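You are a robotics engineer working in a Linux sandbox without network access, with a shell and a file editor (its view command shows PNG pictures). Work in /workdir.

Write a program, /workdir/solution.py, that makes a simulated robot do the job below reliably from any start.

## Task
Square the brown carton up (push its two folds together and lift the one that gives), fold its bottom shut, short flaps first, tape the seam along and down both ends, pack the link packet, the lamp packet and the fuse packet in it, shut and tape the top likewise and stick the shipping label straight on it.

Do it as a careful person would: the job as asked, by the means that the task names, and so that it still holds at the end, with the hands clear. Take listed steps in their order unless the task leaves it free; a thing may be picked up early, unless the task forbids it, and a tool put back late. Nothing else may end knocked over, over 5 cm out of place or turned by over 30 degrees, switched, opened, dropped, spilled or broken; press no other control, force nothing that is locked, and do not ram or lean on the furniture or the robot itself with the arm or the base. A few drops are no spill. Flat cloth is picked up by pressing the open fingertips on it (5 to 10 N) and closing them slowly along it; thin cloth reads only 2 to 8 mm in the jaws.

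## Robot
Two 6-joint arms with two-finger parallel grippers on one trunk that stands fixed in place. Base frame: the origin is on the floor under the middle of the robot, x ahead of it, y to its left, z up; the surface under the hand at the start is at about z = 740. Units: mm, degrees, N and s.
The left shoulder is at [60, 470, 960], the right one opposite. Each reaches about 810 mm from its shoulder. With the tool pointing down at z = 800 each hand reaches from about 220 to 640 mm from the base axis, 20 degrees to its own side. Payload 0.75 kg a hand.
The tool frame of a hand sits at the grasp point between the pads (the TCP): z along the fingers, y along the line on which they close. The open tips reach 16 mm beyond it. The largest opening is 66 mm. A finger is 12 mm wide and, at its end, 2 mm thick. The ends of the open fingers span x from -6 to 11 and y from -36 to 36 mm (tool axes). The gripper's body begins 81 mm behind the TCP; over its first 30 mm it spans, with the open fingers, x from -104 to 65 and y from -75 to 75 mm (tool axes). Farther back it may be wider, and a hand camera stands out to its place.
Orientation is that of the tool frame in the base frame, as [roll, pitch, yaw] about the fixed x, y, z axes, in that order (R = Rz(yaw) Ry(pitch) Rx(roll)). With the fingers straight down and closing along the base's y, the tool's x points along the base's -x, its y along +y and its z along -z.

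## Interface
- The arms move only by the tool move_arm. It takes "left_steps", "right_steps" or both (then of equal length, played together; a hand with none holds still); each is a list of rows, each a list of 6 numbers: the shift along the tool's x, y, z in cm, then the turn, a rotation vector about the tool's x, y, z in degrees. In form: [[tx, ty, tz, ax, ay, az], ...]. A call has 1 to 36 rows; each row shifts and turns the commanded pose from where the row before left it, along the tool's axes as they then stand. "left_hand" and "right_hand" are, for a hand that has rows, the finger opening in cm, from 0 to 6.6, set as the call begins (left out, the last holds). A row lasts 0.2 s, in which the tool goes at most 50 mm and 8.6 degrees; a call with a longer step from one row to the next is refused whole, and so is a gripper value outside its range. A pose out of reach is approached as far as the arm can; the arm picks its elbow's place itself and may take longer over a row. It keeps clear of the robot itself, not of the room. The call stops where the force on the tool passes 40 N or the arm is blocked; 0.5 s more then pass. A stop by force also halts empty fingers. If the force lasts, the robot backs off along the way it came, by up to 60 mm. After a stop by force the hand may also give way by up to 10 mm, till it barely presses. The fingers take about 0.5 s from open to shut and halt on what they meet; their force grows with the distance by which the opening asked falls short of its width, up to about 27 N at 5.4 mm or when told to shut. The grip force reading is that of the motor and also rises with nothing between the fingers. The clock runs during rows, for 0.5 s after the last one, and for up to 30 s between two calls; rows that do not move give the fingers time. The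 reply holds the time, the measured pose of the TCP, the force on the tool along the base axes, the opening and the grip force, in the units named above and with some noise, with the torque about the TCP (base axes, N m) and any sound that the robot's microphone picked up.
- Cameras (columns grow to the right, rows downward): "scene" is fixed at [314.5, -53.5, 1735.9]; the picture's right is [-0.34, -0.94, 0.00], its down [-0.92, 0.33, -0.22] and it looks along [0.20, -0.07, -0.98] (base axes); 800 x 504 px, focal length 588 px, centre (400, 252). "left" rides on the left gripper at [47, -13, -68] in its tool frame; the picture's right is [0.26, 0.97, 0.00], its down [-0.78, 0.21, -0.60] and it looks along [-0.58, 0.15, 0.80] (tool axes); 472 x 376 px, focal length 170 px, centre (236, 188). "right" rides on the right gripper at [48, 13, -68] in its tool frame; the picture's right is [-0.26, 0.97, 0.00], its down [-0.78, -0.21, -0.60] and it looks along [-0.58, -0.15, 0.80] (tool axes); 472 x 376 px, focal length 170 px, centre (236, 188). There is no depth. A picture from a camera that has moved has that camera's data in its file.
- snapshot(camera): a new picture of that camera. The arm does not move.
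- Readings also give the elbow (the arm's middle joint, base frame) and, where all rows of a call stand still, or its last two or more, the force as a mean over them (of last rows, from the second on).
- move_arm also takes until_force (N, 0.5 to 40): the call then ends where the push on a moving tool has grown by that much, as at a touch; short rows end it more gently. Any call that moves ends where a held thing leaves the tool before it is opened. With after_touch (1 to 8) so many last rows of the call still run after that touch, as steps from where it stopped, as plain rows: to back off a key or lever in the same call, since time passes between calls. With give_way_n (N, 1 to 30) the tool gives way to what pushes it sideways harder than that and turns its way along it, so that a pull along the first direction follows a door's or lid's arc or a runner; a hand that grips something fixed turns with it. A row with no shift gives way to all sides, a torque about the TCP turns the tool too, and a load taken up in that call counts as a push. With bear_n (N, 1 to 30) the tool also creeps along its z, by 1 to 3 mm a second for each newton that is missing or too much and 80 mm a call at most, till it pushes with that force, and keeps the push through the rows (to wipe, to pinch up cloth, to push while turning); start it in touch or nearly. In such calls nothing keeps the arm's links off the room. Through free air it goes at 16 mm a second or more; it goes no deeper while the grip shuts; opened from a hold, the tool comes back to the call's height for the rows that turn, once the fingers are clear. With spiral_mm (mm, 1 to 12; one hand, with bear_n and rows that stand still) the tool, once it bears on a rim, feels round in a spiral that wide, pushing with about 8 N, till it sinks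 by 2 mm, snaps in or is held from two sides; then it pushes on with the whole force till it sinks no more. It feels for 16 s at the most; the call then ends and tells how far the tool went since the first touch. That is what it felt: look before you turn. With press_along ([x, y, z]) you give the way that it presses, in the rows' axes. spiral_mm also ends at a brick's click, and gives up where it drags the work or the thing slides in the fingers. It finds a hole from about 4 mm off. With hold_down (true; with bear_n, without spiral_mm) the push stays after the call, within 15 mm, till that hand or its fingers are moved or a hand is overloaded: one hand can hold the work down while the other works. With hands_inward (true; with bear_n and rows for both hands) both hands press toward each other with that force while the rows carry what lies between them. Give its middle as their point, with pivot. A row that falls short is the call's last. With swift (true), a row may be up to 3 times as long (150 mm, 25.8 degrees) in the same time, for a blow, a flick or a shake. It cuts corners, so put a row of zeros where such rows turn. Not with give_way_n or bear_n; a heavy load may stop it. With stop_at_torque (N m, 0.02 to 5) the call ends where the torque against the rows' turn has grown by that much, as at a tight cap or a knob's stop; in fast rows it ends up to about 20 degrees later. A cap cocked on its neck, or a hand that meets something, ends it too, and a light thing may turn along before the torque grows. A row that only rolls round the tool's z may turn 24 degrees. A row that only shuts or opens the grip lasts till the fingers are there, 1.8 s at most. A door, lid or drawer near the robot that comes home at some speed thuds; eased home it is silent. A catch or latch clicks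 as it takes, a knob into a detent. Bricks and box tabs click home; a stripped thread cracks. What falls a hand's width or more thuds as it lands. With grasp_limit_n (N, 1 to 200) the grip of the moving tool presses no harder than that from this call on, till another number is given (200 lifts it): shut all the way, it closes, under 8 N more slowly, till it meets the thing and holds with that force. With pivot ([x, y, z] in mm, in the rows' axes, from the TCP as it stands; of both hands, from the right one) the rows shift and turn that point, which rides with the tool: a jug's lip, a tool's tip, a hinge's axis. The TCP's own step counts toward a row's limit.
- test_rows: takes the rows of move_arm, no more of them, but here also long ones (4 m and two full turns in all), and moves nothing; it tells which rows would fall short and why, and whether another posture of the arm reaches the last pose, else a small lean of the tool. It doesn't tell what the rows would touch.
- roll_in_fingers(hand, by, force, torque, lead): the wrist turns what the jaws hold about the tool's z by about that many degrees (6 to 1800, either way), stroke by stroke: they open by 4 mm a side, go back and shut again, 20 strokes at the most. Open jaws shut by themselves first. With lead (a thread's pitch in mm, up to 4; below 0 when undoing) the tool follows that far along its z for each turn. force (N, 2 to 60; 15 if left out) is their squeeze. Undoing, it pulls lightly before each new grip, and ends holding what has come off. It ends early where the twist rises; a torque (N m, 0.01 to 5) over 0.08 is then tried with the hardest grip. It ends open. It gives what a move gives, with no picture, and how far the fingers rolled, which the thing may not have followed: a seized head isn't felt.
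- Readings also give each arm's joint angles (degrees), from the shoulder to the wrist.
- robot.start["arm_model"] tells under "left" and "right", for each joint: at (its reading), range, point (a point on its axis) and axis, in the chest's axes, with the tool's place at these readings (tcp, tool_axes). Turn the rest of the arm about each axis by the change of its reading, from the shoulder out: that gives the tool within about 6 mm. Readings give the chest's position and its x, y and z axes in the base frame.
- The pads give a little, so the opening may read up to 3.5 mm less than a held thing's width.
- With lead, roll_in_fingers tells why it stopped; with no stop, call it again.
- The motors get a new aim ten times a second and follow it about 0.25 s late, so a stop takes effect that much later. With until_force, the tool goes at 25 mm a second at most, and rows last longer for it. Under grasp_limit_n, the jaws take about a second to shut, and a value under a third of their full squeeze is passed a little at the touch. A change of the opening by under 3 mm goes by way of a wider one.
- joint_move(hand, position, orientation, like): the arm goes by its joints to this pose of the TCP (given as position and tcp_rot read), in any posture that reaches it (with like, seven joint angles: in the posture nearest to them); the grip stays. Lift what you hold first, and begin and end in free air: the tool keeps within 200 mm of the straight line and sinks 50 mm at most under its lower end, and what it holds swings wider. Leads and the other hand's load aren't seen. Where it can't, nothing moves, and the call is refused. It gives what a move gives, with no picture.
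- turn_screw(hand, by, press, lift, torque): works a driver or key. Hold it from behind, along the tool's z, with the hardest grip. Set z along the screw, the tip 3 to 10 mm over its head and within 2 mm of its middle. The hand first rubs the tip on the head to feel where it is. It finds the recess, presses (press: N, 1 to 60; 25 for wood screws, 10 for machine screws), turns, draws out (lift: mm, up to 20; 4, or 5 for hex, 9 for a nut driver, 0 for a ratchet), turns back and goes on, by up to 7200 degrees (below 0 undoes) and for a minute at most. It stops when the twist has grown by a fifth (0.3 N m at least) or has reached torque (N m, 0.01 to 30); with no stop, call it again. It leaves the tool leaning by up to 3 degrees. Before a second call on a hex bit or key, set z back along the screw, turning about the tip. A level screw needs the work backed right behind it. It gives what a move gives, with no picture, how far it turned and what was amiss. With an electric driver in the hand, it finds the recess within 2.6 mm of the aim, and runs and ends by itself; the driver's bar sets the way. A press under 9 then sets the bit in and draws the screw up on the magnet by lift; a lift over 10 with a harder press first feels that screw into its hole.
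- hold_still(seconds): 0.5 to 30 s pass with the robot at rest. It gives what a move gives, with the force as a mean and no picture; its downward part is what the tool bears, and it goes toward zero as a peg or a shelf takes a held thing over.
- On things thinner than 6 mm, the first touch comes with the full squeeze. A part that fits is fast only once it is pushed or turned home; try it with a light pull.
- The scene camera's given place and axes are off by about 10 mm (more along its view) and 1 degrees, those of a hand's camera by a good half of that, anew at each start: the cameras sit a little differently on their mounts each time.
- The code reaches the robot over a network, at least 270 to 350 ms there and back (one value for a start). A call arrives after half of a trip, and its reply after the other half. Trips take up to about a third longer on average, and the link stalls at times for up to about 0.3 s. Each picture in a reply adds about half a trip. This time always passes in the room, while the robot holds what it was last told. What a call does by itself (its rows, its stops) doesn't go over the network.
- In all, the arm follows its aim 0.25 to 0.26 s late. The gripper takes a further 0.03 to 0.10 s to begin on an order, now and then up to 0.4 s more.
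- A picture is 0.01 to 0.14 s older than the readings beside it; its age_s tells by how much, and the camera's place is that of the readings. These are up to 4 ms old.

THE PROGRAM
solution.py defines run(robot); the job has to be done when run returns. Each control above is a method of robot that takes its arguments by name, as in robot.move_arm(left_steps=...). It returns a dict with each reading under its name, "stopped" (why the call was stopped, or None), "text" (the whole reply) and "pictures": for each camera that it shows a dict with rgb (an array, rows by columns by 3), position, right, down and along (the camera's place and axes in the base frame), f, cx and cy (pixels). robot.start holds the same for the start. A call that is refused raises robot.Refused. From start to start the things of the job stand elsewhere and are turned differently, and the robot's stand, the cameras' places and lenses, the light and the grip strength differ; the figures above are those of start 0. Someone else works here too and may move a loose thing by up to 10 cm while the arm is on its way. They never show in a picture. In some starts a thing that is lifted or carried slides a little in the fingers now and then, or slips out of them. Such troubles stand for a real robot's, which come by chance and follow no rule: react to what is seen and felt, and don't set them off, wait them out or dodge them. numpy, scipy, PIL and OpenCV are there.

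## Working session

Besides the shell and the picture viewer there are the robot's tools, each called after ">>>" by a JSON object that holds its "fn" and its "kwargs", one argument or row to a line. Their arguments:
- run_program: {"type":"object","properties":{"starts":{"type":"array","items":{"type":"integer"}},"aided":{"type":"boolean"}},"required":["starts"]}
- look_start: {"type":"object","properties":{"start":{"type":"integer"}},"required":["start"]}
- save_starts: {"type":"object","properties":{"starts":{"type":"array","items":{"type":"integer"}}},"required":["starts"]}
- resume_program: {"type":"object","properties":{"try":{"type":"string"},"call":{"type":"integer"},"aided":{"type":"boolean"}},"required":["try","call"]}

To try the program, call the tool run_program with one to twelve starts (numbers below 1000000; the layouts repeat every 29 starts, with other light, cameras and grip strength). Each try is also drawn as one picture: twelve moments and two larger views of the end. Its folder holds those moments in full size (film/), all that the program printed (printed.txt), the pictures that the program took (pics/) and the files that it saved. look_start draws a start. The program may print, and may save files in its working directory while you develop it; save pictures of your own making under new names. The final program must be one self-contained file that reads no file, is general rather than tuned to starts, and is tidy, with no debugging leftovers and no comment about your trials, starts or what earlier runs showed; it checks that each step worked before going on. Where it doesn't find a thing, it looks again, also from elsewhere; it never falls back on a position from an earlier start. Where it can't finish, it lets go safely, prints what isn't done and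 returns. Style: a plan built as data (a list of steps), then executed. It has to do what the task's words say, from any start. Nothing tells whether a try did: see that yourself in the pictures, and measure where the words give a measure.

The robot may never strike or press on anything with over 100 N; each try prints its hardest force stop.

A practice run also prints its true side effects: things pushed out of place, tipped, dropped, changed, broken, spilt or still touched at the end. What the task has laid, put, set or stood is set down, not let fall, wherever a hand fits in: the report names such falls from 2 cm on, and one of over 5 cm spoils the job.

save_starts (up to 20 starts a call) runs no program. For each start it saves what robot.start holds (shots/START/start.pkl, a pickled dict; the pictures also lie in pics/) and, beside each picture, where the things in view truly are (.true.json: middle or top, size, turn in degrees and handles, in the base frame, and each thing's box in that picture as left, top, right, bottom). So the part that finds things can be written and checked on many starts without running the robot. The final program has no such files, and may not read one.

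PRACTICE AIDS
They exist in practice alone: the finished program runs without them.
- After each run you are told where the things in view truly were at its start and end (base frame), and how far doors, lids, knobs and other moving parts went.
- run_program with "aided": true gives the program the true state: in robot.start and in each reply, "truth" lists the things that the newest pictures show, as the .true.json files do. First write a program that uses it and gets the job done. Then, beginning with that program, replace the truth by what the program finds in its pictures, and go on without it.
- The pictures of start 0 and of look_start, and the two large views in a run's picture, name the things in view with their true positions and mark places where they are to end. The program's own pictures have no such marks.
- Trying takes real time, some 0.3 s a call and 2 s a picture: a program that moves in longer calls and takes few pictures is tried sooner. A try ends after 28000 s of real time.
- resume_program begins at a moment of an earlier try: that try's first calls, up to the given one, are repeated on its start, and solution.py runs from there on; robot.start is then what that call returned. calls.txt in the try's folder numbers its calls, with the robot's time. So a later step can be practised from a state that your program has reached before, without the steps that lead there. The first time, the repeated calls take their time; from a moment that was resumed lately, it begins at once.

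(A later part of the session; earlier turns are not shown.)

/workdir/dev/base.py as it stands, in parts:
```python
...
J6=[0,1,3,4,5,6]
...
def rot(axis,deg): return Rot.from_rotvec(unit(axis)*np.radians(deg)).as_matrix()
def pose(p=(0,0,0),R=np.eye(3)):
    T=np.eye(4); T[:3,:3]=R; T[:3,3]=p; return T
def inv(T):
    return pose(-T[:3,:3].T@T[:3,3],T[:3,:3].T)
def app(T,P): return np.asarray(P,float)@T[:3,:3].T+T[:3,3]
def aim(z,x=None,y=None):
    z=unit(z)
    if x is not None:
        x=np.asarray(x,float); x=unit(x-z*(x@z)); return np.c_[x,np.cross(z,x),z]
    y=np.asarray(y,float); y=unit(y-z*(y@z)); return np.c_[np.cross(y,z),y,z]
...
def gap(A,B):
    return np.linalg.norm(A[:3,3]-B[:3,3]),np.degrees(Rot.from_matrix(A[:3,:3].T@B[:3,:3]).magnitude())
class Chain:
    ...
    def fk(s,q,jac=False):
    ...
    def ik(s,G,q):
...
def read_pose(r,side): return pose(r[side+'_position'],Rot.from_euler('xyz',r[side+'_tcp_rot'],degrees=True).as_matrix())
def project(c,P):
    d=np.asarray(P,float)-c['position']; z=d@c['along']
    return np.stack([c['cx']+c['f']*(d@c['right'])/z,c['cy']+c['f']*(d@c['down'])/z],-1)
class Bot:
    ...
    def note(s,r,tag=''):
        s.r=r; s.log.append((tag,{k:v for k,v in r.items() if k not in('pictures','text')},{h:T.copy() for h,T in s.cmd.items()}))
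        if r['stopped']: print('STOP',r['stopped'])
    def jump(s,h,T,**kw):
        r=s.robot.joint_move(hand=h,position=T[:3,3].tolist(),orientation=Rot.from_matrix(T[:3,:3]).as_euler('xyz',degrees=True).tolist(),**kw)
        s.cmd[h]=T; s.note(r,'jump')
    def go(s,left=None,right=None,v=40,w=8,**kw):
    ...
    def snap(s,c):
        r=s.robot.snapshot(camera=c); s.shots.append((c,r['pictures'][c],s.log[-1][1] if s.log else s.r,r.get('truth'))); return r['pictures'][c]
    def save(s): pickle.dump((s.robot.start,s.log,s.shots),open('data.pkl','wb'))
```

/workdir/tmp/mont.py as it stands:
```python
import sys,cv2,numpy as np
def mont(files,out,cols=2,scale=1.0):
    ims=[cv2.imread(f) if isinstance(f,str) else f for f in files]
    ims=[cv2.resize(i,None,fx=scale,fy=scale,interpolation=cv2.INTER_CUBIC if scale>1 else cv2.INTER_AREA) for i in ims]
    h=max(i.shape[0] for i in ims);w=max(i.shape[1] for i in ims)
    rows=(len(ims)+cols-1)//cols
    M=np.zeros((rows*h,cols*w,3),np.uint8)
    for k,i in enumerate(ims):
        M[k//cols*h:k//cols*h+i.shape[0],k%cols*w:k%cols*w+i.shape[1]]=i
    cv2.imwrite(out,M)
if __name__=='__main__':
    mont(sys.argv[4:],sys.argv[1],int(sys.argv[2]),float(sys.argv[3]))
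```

View /workdir/tmp/a.png

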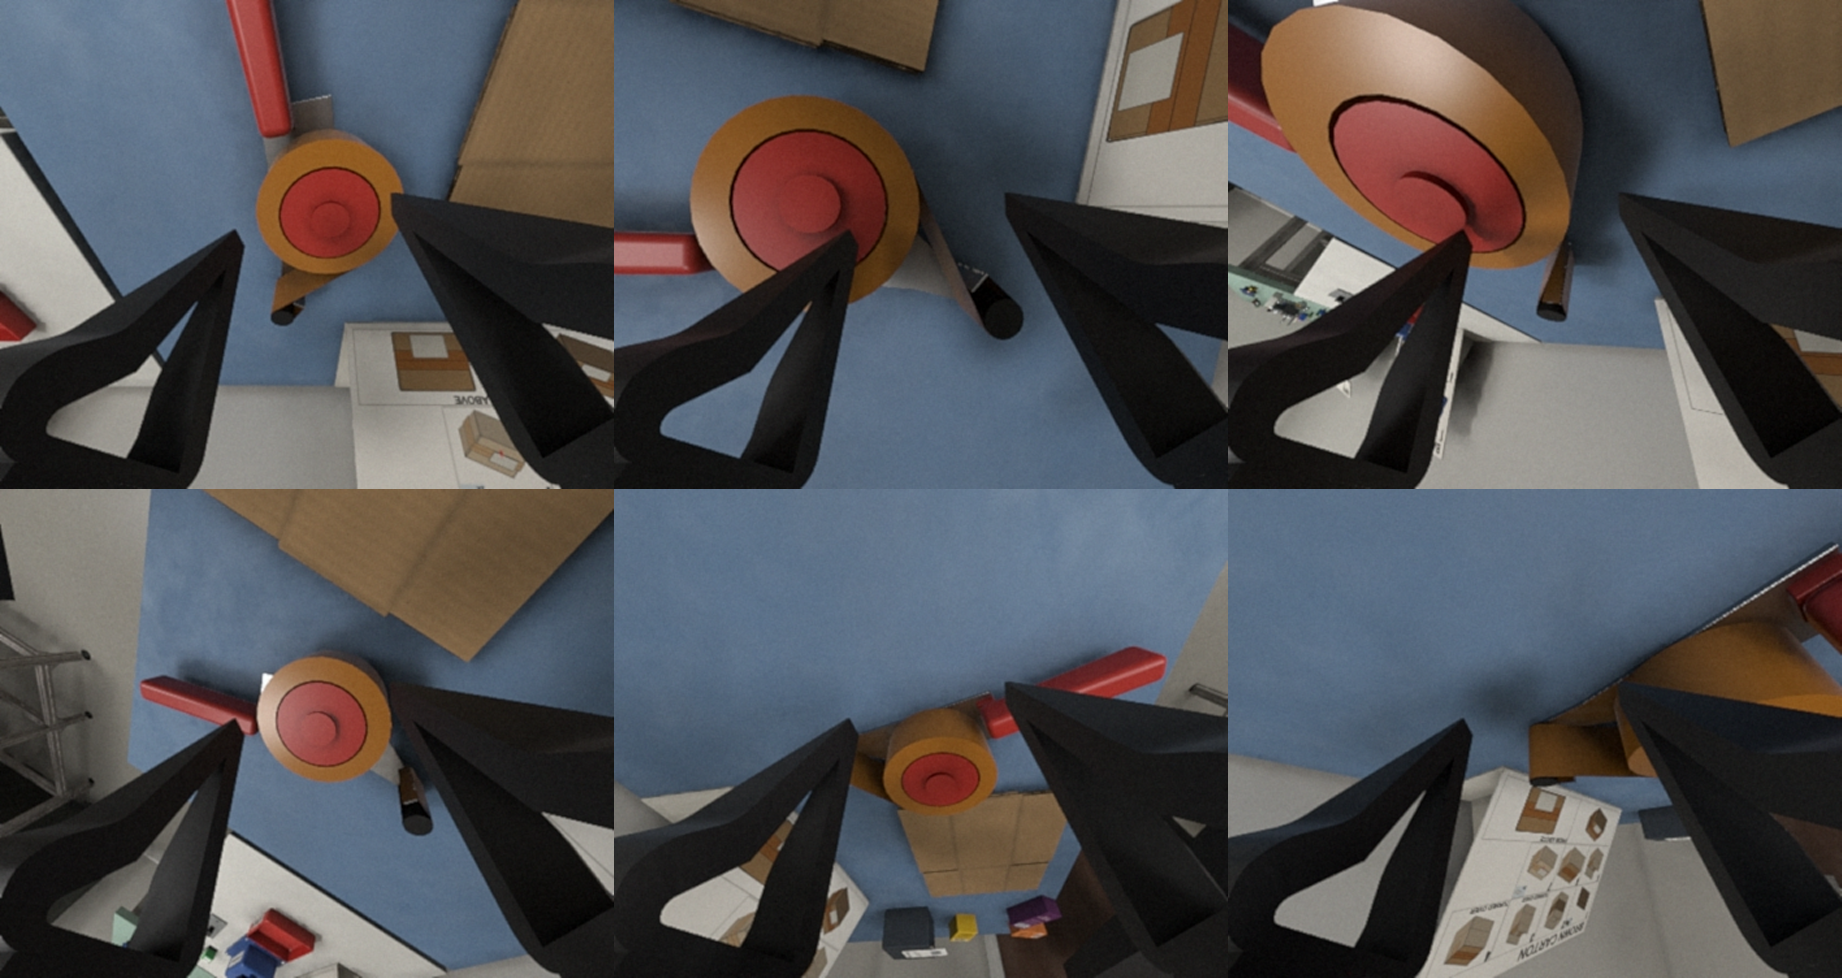

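View /workdir/tmp/b.png

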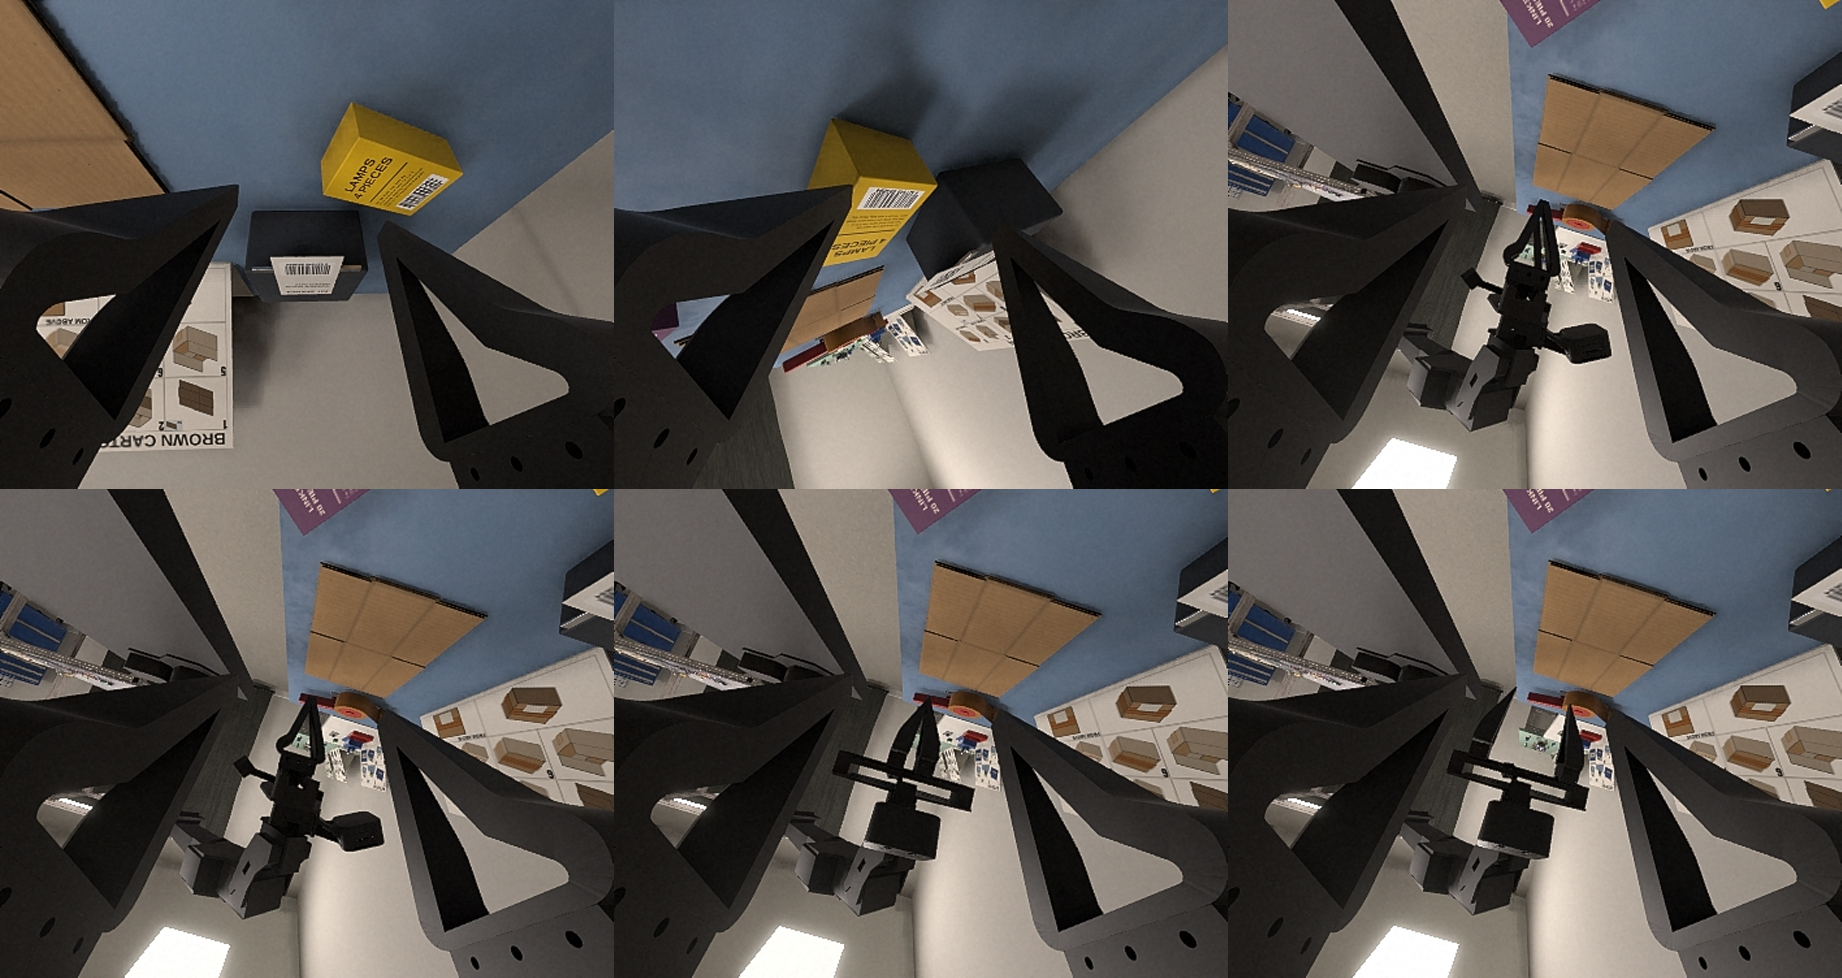

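```bash
cd /workdir; cat > tmp/z.py <<'E'
import sys;sys.path.append('tmp');sys.path.append('dev')
from mont import mont
from base import *
p='runs/003_start8/pics/'
def g(f,x0,y0,w,h,s,gam=0.55):
    a=cv2.imread(p+f)[y0:y0+h,x0:x0+w]; a=(255*(a/255.)**gam).astype(np.uint8)
    return cv2.resize(a,None,fx=s,fy=s,interpolation=cv2.INTER_CUBIC)
mont([g('007_right.png',200,130,150,150,3.3),g('012_right.png',265,170,100,100,5),g('010_right.png',200,160,100,100,5),g('017_right.png',215,135,110,110,4.5),g('029_left.png',150,150,165,165,3),g('035_left.png',150,140,150,150,3.3)],'tmp/a.png',3)
E
python3 tmp/z.py
```

```text
(no output)
```

View /workdir/tmp/a.png

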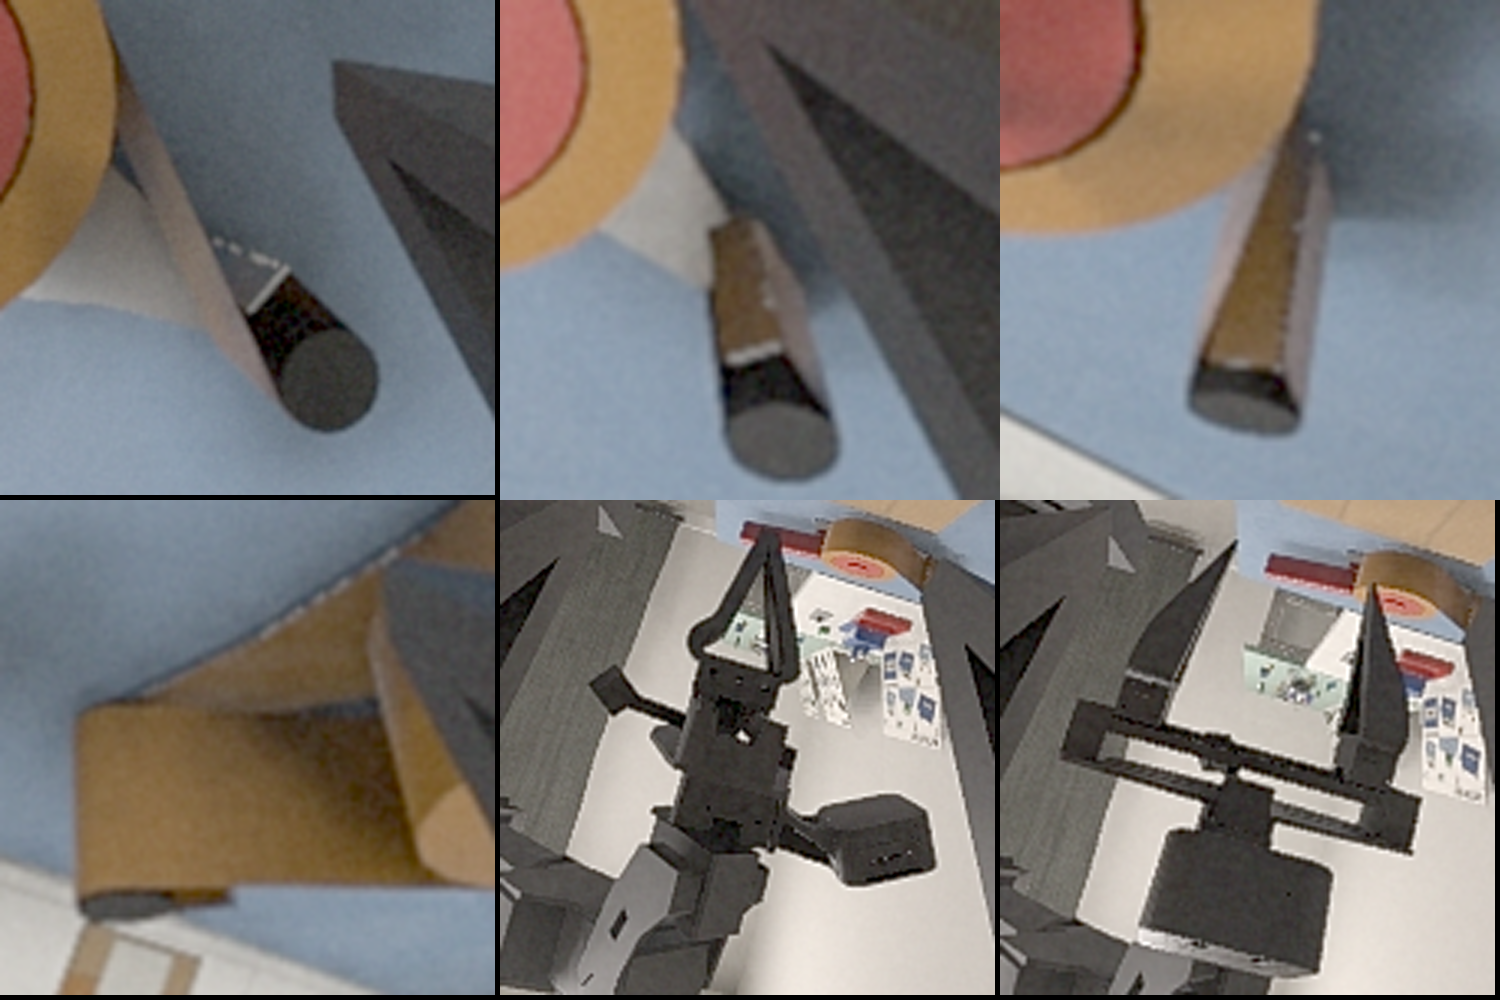

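```bash
cd /workdir; cat > tmp/k.py <<'E'
import sys;sys.path.append('dev')
from base import *
np.set_printoptions(precision=2)
st,log,shots=pickle.load(open(sys.argv[1]+'/data.pkl','rb'))
for h in ('left','right'):
    ch=Chain(st,h); D=[];T=[]
    print(ch.fk(np.zeros(6),True)[2],ch.fk(np.zeros(6),True)[3],ch.fk(np.zeros(6)))
    for tag,r,cmd in log[1:]:
        q=np.array(r[h+'_joint angles'])[J6]; qm,_=ch.ik(read_pose(r,h),q); qc,_=ch.ik(cmd[h],q)
        F,J,_,_=ch.fk(q,True); tau=J.T@np.r_[np.array(r[h+'_ft_force'])/1000,r[h+'_moment']]
        D.append(qm-qc);T.append(tau)
        if h=='right': print(qm-qc,tau,np.array(gap(F,read_pose(r,h))))
    D=np.radians(D);T=np.array(T)
    print(h,[np.polyfit(D[:,i],T[:,i],1) for i in range(6)])
E
python3 tmp/k.py runs/003_start8
```

```text
[[  60.    470.    912.  ]
 [  60.    470.    960.  ]
 [ 119.52  469.98 1260.  ]
 [ 119.49  469.97 1460.05]
 [ 119.47  469.96 1560.  ]
 [ 119.45  469.93 1664.81]] [[ 0.  0. -1.]
 [-0.  1.  0.]
 [-0.  1. -0.]
 [ 0.  0. -1.]
 [-0.  1.  0.]
 [-0.  0. -1.]] [[   1.      0.     -0.    119.37]
 [  -0.      1.     -0.    469.92]
 [   0.      0.      1.   1759.73]
 [   0.      0.      0.      1.  ]]
left [array([91.93, -0.42]), array([70.77, -0.57]), array([117.73,  -1.35]), array([ 4.78, -0.04]), array([60.57, -0.39]), array([1.95, 0.01])]
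[[  60.   -470.    911.9 ]
 [  60.   -470.    960.  ]
 [ 119.61 -470.01 1259.98]
 [ 119.54 -469.97 1459.97]
 [ 119.61 -469.99 1559.93]
 [ 119.56 -469.99 1664.64]] [[ 0.  0.  1.]
 [ 0.  1.  0.]
 [ 0.  1. -0.]
 [-0. -0.  1.]
 [-0.  1.  0.]
 [-0. -0.  1.]] [[   1.     -0.     -0.    119.53]
 [   0.      1.     -0.   -470.03]
 [   0.      0.      1.   1759.65]
 [   0.      0.      0.      1.  ]]
[ 0.12  1.01  0.25  0.1  -0.04 -0.1 ] [ 0.04 -0.09 -2.11  0.1  -1.16  0.01] [0.17 0.07]
[ 0.23  0.29  0.79 -0.    0.19  0.2 ] [ 0.15  0.52  2.02  0.11  1.42 -0.03] [0.17 0.06]
[ 0.14  0.57  0.4  -0.7   0.04  0.07] [ 1.26  0.49  2.19 -0.17  2.2  -0.02] [0.5  0.13]
[-0.04  2.06  0.    0.47  0.27 -0.21] [ 0.38  0.39 -2.12 -0.16 -1.57  0.05] [0.54 0.06]
[ 0.12  0.49  0.63 -0.22 -0.18 -0.18] [ 0.13  0.85  2.35 -0.    1.42  0.02] [0.53 0.11]
[0.15 1.98 0.18 0.11 0.03 0.19] [ 0.33  0.19 -2.28  0.22 -1.77  0.04] [0.78 0.06]
[ 0.12  0.11  1.22 -0.69 -0.28 -0.11] [ 0.9   0.28  2.19 -0.15  1.82 -0.03] [0.4  0.07]
[-0.09  1.47  0.05  0.04 -0.22  0.01] [-0.36  0.11 -1.71 -0.12 -1.39 -0.  ] [0.35 0.08]
[ 0.15  0.45  0.65 -0.01 -0.04 -0.15] [ 0.23  0.58  2.23  0.03  1.56 -0.01] [0.37 0.05]
[ 0.07  0.54  0.47 -0.02  0.06 -0.23] [ 0.26  0.34  1.75  0.06  1.28 -0.02] [0.57 0.05]
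[ 0.07  0.6   0.36 -0.02  0.1  -0.24] [-0.08  0.62  1.77 -0.06  1.15 -0.02] [0.49 0.06]
[ 0.05  0.64  0.32 -0.01  0.11 -0.15] [-0.37  0.45  1.56 -0.17  1.11 -0.04] [0.23 0.05]
[ 0.08  0.64  0.34 -0.09  0.02 -0.11] [ 0.33 -0.38 -0.14  0.05  0.18  0.  ] [0.34 0.08]
[ 0.05  0.69  0.47 -0.   -0.1   0.36] [-0.02  0.68  1.68 -0.01  1.01  0.01] [0.42 0.12]
[ 0.03  0.63  0.58  0.05 -0.22 -0.07] [-0.53 -0.17 -0.65 -0.25 -0.47  0.03] [0.42 0.06]
right [array([151.09,  -0.04]), array([-7.26,  0.43]), array([240.35,  -1.29]), array([ 6.16, -0.03]), array([-22.47,   0.45]), array([0.72, 0.  ])]
```

```bash
cd /workdir; cat > solution.py <<'E'
import sys; sys.path.insert(0,'/workdir/dev')
from base import *
CAM={'left':([47,-13,-68],[0.26,0.97,0],[-0.58,0.15,0.80]),'right':([48,13,-68],[-0.26,0.97,0],[-0.58,-0.15,0.80])}
def run(robot):
    b=Bot(robot); ch={h:Chain(robot.start,h) for h in CAM}
    t=[x for x in robot.start['truth'] if x['name']=='brown carton inside'][0]
    c=app(pose(t['top'],rot([0,0,1],t['yaw'])),[70,42,-70])
    rng=np.random.default_rng(1)
    D=aim([0,0,-1],x=[-1,0,0])
    park={'left':pose([300,450,1050],D),'right':pose([280,-650,1050],D)}
    b.jump('left',park['left']); b.jump('right',park['right']); b.snap('scene')
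    for h in CAM:
        p,r,a=CAM[h]; C=pose(p,aim(a,x=r)); n=0
        b.snap(h)
        while n<22:
            eye=c+rng.uniform([-150,-300,180],[80,400,330])
            if eye[0]<300 or eye[0]>560: continue
            at=c+rng.uniform([-40,-40,0],[40,40,0])
            R=aim(at-eye,y=[0.01,0,1])@rot([0,0,1],rng.uniform(0,360))@rot([1,0,0],-18)
            T=pose(eye,R)@inv(C); q,e=ch[h].ik(T,ch[h].at)
            P=app(T,[[0,36,16],[0,-36,16],[65,75,-81],[65,-75,-81],[-110,0,-81]])
            if e>1 or P[:,2].min()<850 or P[:,0].max()>640 or P[:,0].min()<260 or abs(q[3])>80 or abs(q[5])>150 or T[2,2]>-.1 or q[2]<25: continue
            try: b.jump(h,T,like=np.insert(q,2,0).tolist())
            except robot.Refused as e: continue
            b.note(robot.hold_still(seconds=0.5))
            b.snap(h); n+=1
        b.jump(h,park[h])
    b.go(left=park['left'],right=park['right'],left_hand=0,right_hand=0); b.note(robot.hold_still(seconds=0.5)); b.snap('left'); b.snap('right')
    b.save()
E
```

```text
(no output)
```

>>> {"fn": "run_program", "kwargs": {
  "starts": [8,0,6],
  "aided": true
}}

```text
start 8: the program ran to its end; ended at 208 s after 143 calls; force stops 0; side effects: none; picture: runs/004_start8/film.png
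truly, at the start (base frame, mm): brown carton middle [470.0, -190.0, 742.0], turned -90.0 degrees; link packet middle [356.0, 18.0, 757.0], turned 134.0 degrees; brown carton inside top [428.0, -190.0, 813.0], turned -90.0 degrees; lamp packet middle [530.0, 101.0, 759.0], turned 161.0 degrees; fuse packet middle [353.0, 155.0, 755.0], turned -119.0 degrees; shipping label middle [623.0, 40.0, 815.0], turned -90.0 degrees; brown carton left bottom flap middle [390.0, -160.0, 748.0], turned to 0.0 degrees (shut 90.0, open 0.0); brown carton front bottom flap middle [386.0, -190.0, 742.0], turned to 0.0 degrees (shut 90.0, open 0.0); brown carton left wall middle [470.0, -160.0, 748.0], turned to 2.0 degrees (shut 90.0, open 0.0); brown carton back bottom flap middle [386.0, -330.0, 751.0], turned to 0.0 degrees (shut 90.0, open 0.0); brown carton back wall middle [470.0, -330.0, 751.0], turned to 178.0 degrees (shut 90.0, open 0.0); brown carton left top flap middle [550.0, -160.0, 748.0], turned to 0.0 degrees (shut 90.0, open 0.0); brown carton front top flap middle [554.0, -190.0, 742.0], turned to 0.0 degrees (shut 90.0, open 0.0); brown carton back top flap middle [554.0, -330.0, 751.0], turned to 0.0 degrees (shut 90.0, open 0.0); label feeder middle [656.0, 40.0, 777.0], turned -90.0 degrees
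truly, at the end (base frame, mm): link packet middle [356.0, 18.0, 757.0], turned 134.0 degrees; brown carton inside top [428.0, -190.0, 813.0], turned -90.0 degrees; lamp packet middle [530.0, 101.0, 759.0], turned 161.0 degrees; fuse packet middle [353.0, 155.0, 755.0], turned -119.0 degrees; shipping label middle [623.0, 40.0, 815.0], turned -90.0 degrees; red tape gun middle [514.0, -556.0, 769.0], turned 10.0 degrees; brown carton right bottom flap middle [390.0, -360.0, 744.0], turned to -0.0 degrees (shut 90.0, open 0.0); brown carton back bottom flap middle [386.0, -330.0, 751.0], turned to 0.0 degrees (shut 90.0, open 0.0)
truly, parts that move: brown carton left bottom flap turns from 90 (shut) to 0 (open) degrees: 0 at the start, 0 to 0 on the way, 0 at the end; brown carton front bottom flap turns from 90 (shut) to 0 (open) degrees: 0 at the start, 0 to 0 on the way, 0 at the end; brown carton left wall turns from 90 (shut) to 0 (open) degrees: 2 at the start, 2 to 2 on the way, 2 at the end; brown carton back bottom flap turns from 90 (shut) to 0 (open) degrees: 0 at the start, 0 to 0 on the way, 0 at the end; brown carton back wall turns from 90 (shut) to 0 (open) degrees: 178 at the start, 178 to 178 on the way, 178 at the end; brown carton left top flap turns from 90 (shut) to 0 (open) degrees: 0 at the start, 0 to 0 on the way, 0 at the end; brown carton front top flap turns from 90 (shut) to 0 (open) degrees: 0 at the start, 0 to 0 on the way, 0 at the end; brown carton back top flap turns from 90 (shut) to 0 (open) degrees: 0 at the start, 0 to 0 on the way, 0 at the end

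start 0: the program ran to its end; ended at 209 s after 143 calls; force stops 0; side effects: none; picture: runs/004_start0/film.png
truly, at the start (base frame, mm): brown carton middle [471.0, -169.0, 742.0], turned -73.0 degrees; link packet middle [359.0, 21.0, 757.0], turned 165.0 degrees; brown carton inside top [431.0, -181.0, 813.0], turned -73.0 degrees; lamp packet middle [522.0, 42.0, 759.0], turned -70.0 degrees; fuse packet middle [448.0, 192.0, 755.0], turned 75.0 degrees; shipping label middle [641.0, 92.0, 815.0], turned -82.0 degrees; brown carton left bottom flap middle [386.0, -163.0, 748.0], turned to 0.0 degrees (shut 90.0, open 0.0); brown carton front bottom flap middle [391.0, -193.0, 742.0], turned to 0.0 degrees (shut 90.0, open 0.0); brown carton left wall middle [462.0, -140.0, 748.0], turned to 2.0 degrees (shut 90.0, open 0.0); brown carton back bottom flap middle [431.0, -327.0, 751.0], turned to 0.0 degrees (shut 90.0, open 0.0); brown carton left top flap middle [539.0, -117.0, 748.0], turned to 0.0 degrees (shut 90.0, open 0.0); brown carton back wall middle [511.0, -303.0, 751.0], turned to 178.0 degrees (shut 90.0, open 0.0); brown carton front top flap middle [551.0, -144.0, 742.0], turned to 0.0 degrees (shut 90.0, open 0.0); brown carton back top flap middle [592.0, -278.0, 751.0], turned to 0.0 degrees (shut 90.0, open 0.0); label feeder middle [674.0, 96.0, 777.0], turned -82.0 degrees
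truly, at the end (base frame, mm): link packet middle [359.0, 21.0, 757.0], turned 165.0 degrees; brown carton inside top [431.0, -181.0, 813.0], turned -73.0 degrees; lamp packet middle [522.0, 42.0, 759.0], turned -70.0 degrees; fuse packet middle [448.0, 192.0, 755.0], turned 75.0 degrees; shipping label middle [641.0, 92.0, 815.0], turned -82.0 degrees; red tape gun middle [531.0, -532.0, 769.0], turned -7.0 degrees
truly, parts that move: brown carton left bottom flap turns from 90 (shut) to 0 (open) degrees: 0 at the start, 0 to 0 on the way, 0 at the end; brown carton front bottom flap turns from 90 (shut) to 0 (open) degrees: 0 at the start, 0 to 0 on the way, 0 at the end; brown carton left wall turns from 90 (shut) to 0 (open) degrees: 2 at the start, 2 to 2 on the way, 2 at the end; brown carton back bottom flap turns from 90 (shut) to 0 (open) degrees: 0 at the start, 0 to 0 on the way, 0 at the end; brown carton left top flap turns from 90 (shut) to 0 (open) degrees: 0 at the start, 0 to 0 on the way, 0 at the end; brown carton back wall turns from 90 (shut) to 0 (open) degrees: 178 at the start, 178 to 178 on the way, 178 at the end; brown carton front top flap turns from 90 (shut) to 0 (open) degrees: 0 at the start, 0 to 0 on the way, 0 at the end; brown carton back top flap turns from 90 (shut) to 0 (open) degrees: 0 at the start, 0 to 0 on the way, 0 at the end

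start 6: the program ran to its end; ended at 203 s after 143 calls; force stops 0; side effects: none; picture: runs/004_start6/film.png
truly, at the start (base frame, mm): brown carton middle [420.0, -140.0, 742.0], turned -90.0 degrees; link packet middle [428.0, 64.0, 757.0], turned -68.0 degrees; brown carton inside top [378.0, -140.0, 813.0], turned -90.0 degrees; lamp packet middle [398.0, 224.0, 759.0], turned -66.0 degrees; fuse packet middle [302.0, 61.0, 755.0], turned -161.0 degrees; shipping label middle [573.0, 90.0, 815.0], turned -90.0 degrees; brown carton left bottom flap middle [340.0, -110.0, 748.0], turned to 0.0 degrees (shut 90.0, open 0.0); brown carton front bottom flap middle [336.0, -140.0, 742.0], turned to 0.0 degrees (shut 90.0, open 0.0); brown carton left wall middle [420.0, -110.0, 748.0], turned to 2.0 degrees (shut 90.0, open 0.0); brown carton back bottom flap middle [336.0, -280.0, 751.0], turned to 0.0 degrees (shut 90.0, open 0.0); brown carton back wall middle [420.0, -280.0, 751.0], turned to 178.0 degrees (shut 90.0, open 0.0); brown carton left top flap middle [500.0, -110.0, 748.0], turned to 0.0 degrees (shut 90.0, open 0.0); brown carton front top flap middle [504.0, -140.0, 742.0], turned to 0.0 degrees (shut 90.0, open 0.0); brown carton back top flap middle [504.0, -280.0, 751.0], turned to 0.0 degrees (shut 90.0, open 0.0); label feeder middle [606.0, 90.0, 777.0], turned -90.0 degrees
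truly, at the end (base frame, mm): brown carton middle [420.0, -140.0, 742.0], turned -90.0 degrees; link packet middle [428.0, 64.0, 757.0], turned -68.0 degrees; brown carton inside top [378.0, -140.0, 813.0], turned -90.0 degrees; lamp packet middle [398.0, 224.0, 759.0], turned -66.0 degrees; fuse packet middle [302.0, 61.0, 755.0], turned -161.0 degrees; shipping label middle [573.0, 90.0, 815.0], turned -90.0 degrees; red tape gun middle [464.0, -506.0, 769.0], turned 10.0 degrees
truly, parts that move: brown carton left bottom flap turns from 90 (shut) to 0 (open) degrees: 0 at the start, 0 to 0 on the way, 0 at the end; brown carton front bottom flap turns from 90 (shut) to 0 (open) degrees: 0 at the start, 0 to 0 on the way, 0 at the end; brown carton left wall turns from 90 (shut) to 0 (open) degrees: 2 at the start, 2 to 2 on the way, 2 at the end; brown carton back bottom flap turns from 90 (shut) to 0 (open) degrees: 0 at the start, 0 to 0 on the way, 0 at the end; brown carton back wall turns from 90 (shut) to 0 (open) degrees: 178 at the start, 178 to 178 on the way, 178 at the end; brown carton left top flap turns from 90 (shut) to 0 (open) degrees: 0 at the start, 0 to 0 on the way, 0 at the end; brown carton front top flap turns from 90 (shut) to 0 (open) degrees: 0 at the start, 0 to 0 on the way, 0 at the end; brown carton back top flap turns from 90 (shut) to 0 (open) degrees: 0 at the start, 0 to 0 on the way, 0 at the end
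```

```bash
cd /workdir; cat > tmp/o.py <<'E'
import sys;sys.path.append('tmp');sys.path.append('dev')
from mont import mont
from base import *
half=[(-100,0,6),(-100,48,6),(-97,48,6),(-97,116,6),(37,116,11),(43,120,12.5),(237,120,12.5),(237,48,12.5),(240,48,12.5),(240,0,12.5)]
OUT=np.array(half+[(x,-y,z) for x,y,z in half[::-1]],float)
ims=[]
for s in (8,0,6):
    st,log,shots=pickle.load(open(f'runs/004_start{s}/data.pkl','rb'))
    t=[x for x in st['truth'] if x['name']=='brown carton'][0]
    T=pose(t['centre'][:2]+[740],rot([0,0,1],t['yaw']))
    for i in (3,10,27,35):
        h,c,r,_=shots[i]; im=cv2.cvtColor(c['rgb'],cv2.COLOR_RGB2BGR)
        cv2.polylines(im,[np.int32(project(c,app(T,OUT))*16-8)],True,(0,255,0),1,cv2.LINE_AA,4); ims.append(im)
    for i in (3,4,27,28):
        h,c,r,_=shots[i]; C=pose(c['position'],np.c_[c['right'],c['down'],c['along']]); M=inv(read_pose(r,h))@C
        print(h,M[:3,3],Rot.from_matrix(M[:3,:3]).as_rotvec(degrees=True),c['f'])
mont(ims,'tmp/a.png',4,.9)
E
python3 tmp/o.py
```

```text
left [ 48.6 -11.9 -68.8] [-31.2 -24.   72.4] 170.0
left [ 47.9 -11.6 -68.9] [-31.3 -24.   72.4] 170.0
right [ 45.9  12.5 -67.9] [-25.6 -33.6 100.8] 170.0
right [ 46.5  13.5 -67.3] [-25.8 -33.4 100.8] 170.0
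left [ 47.9 -13.6 -67.4] [-31.2 -24.   72.4] 170.0
left [ 48.3 -13.1 -67.6] [-31.1 -24.   72.4] 170.0
right [ 47.9  11.2 -68.1] [-25.7 -33.3 100.8] 170.0
right [ 46.9  13.3 -66.9] [-25.6 -33.3 100.8] 170.0
left [ 49.  -12.6 -67.8] [-31.2 -23.9  72.4] 170.0
left [ 47.6 -13.9 -68.4] [-31.2 -24.   72.5] 170.0
right [ 48.6  14.8 -67.2] [-25.6 -33.4 100.9] 170.0
right [ 50.3  12.5 -66.7] [-25.7 -33.4 100.8] 170.0
```

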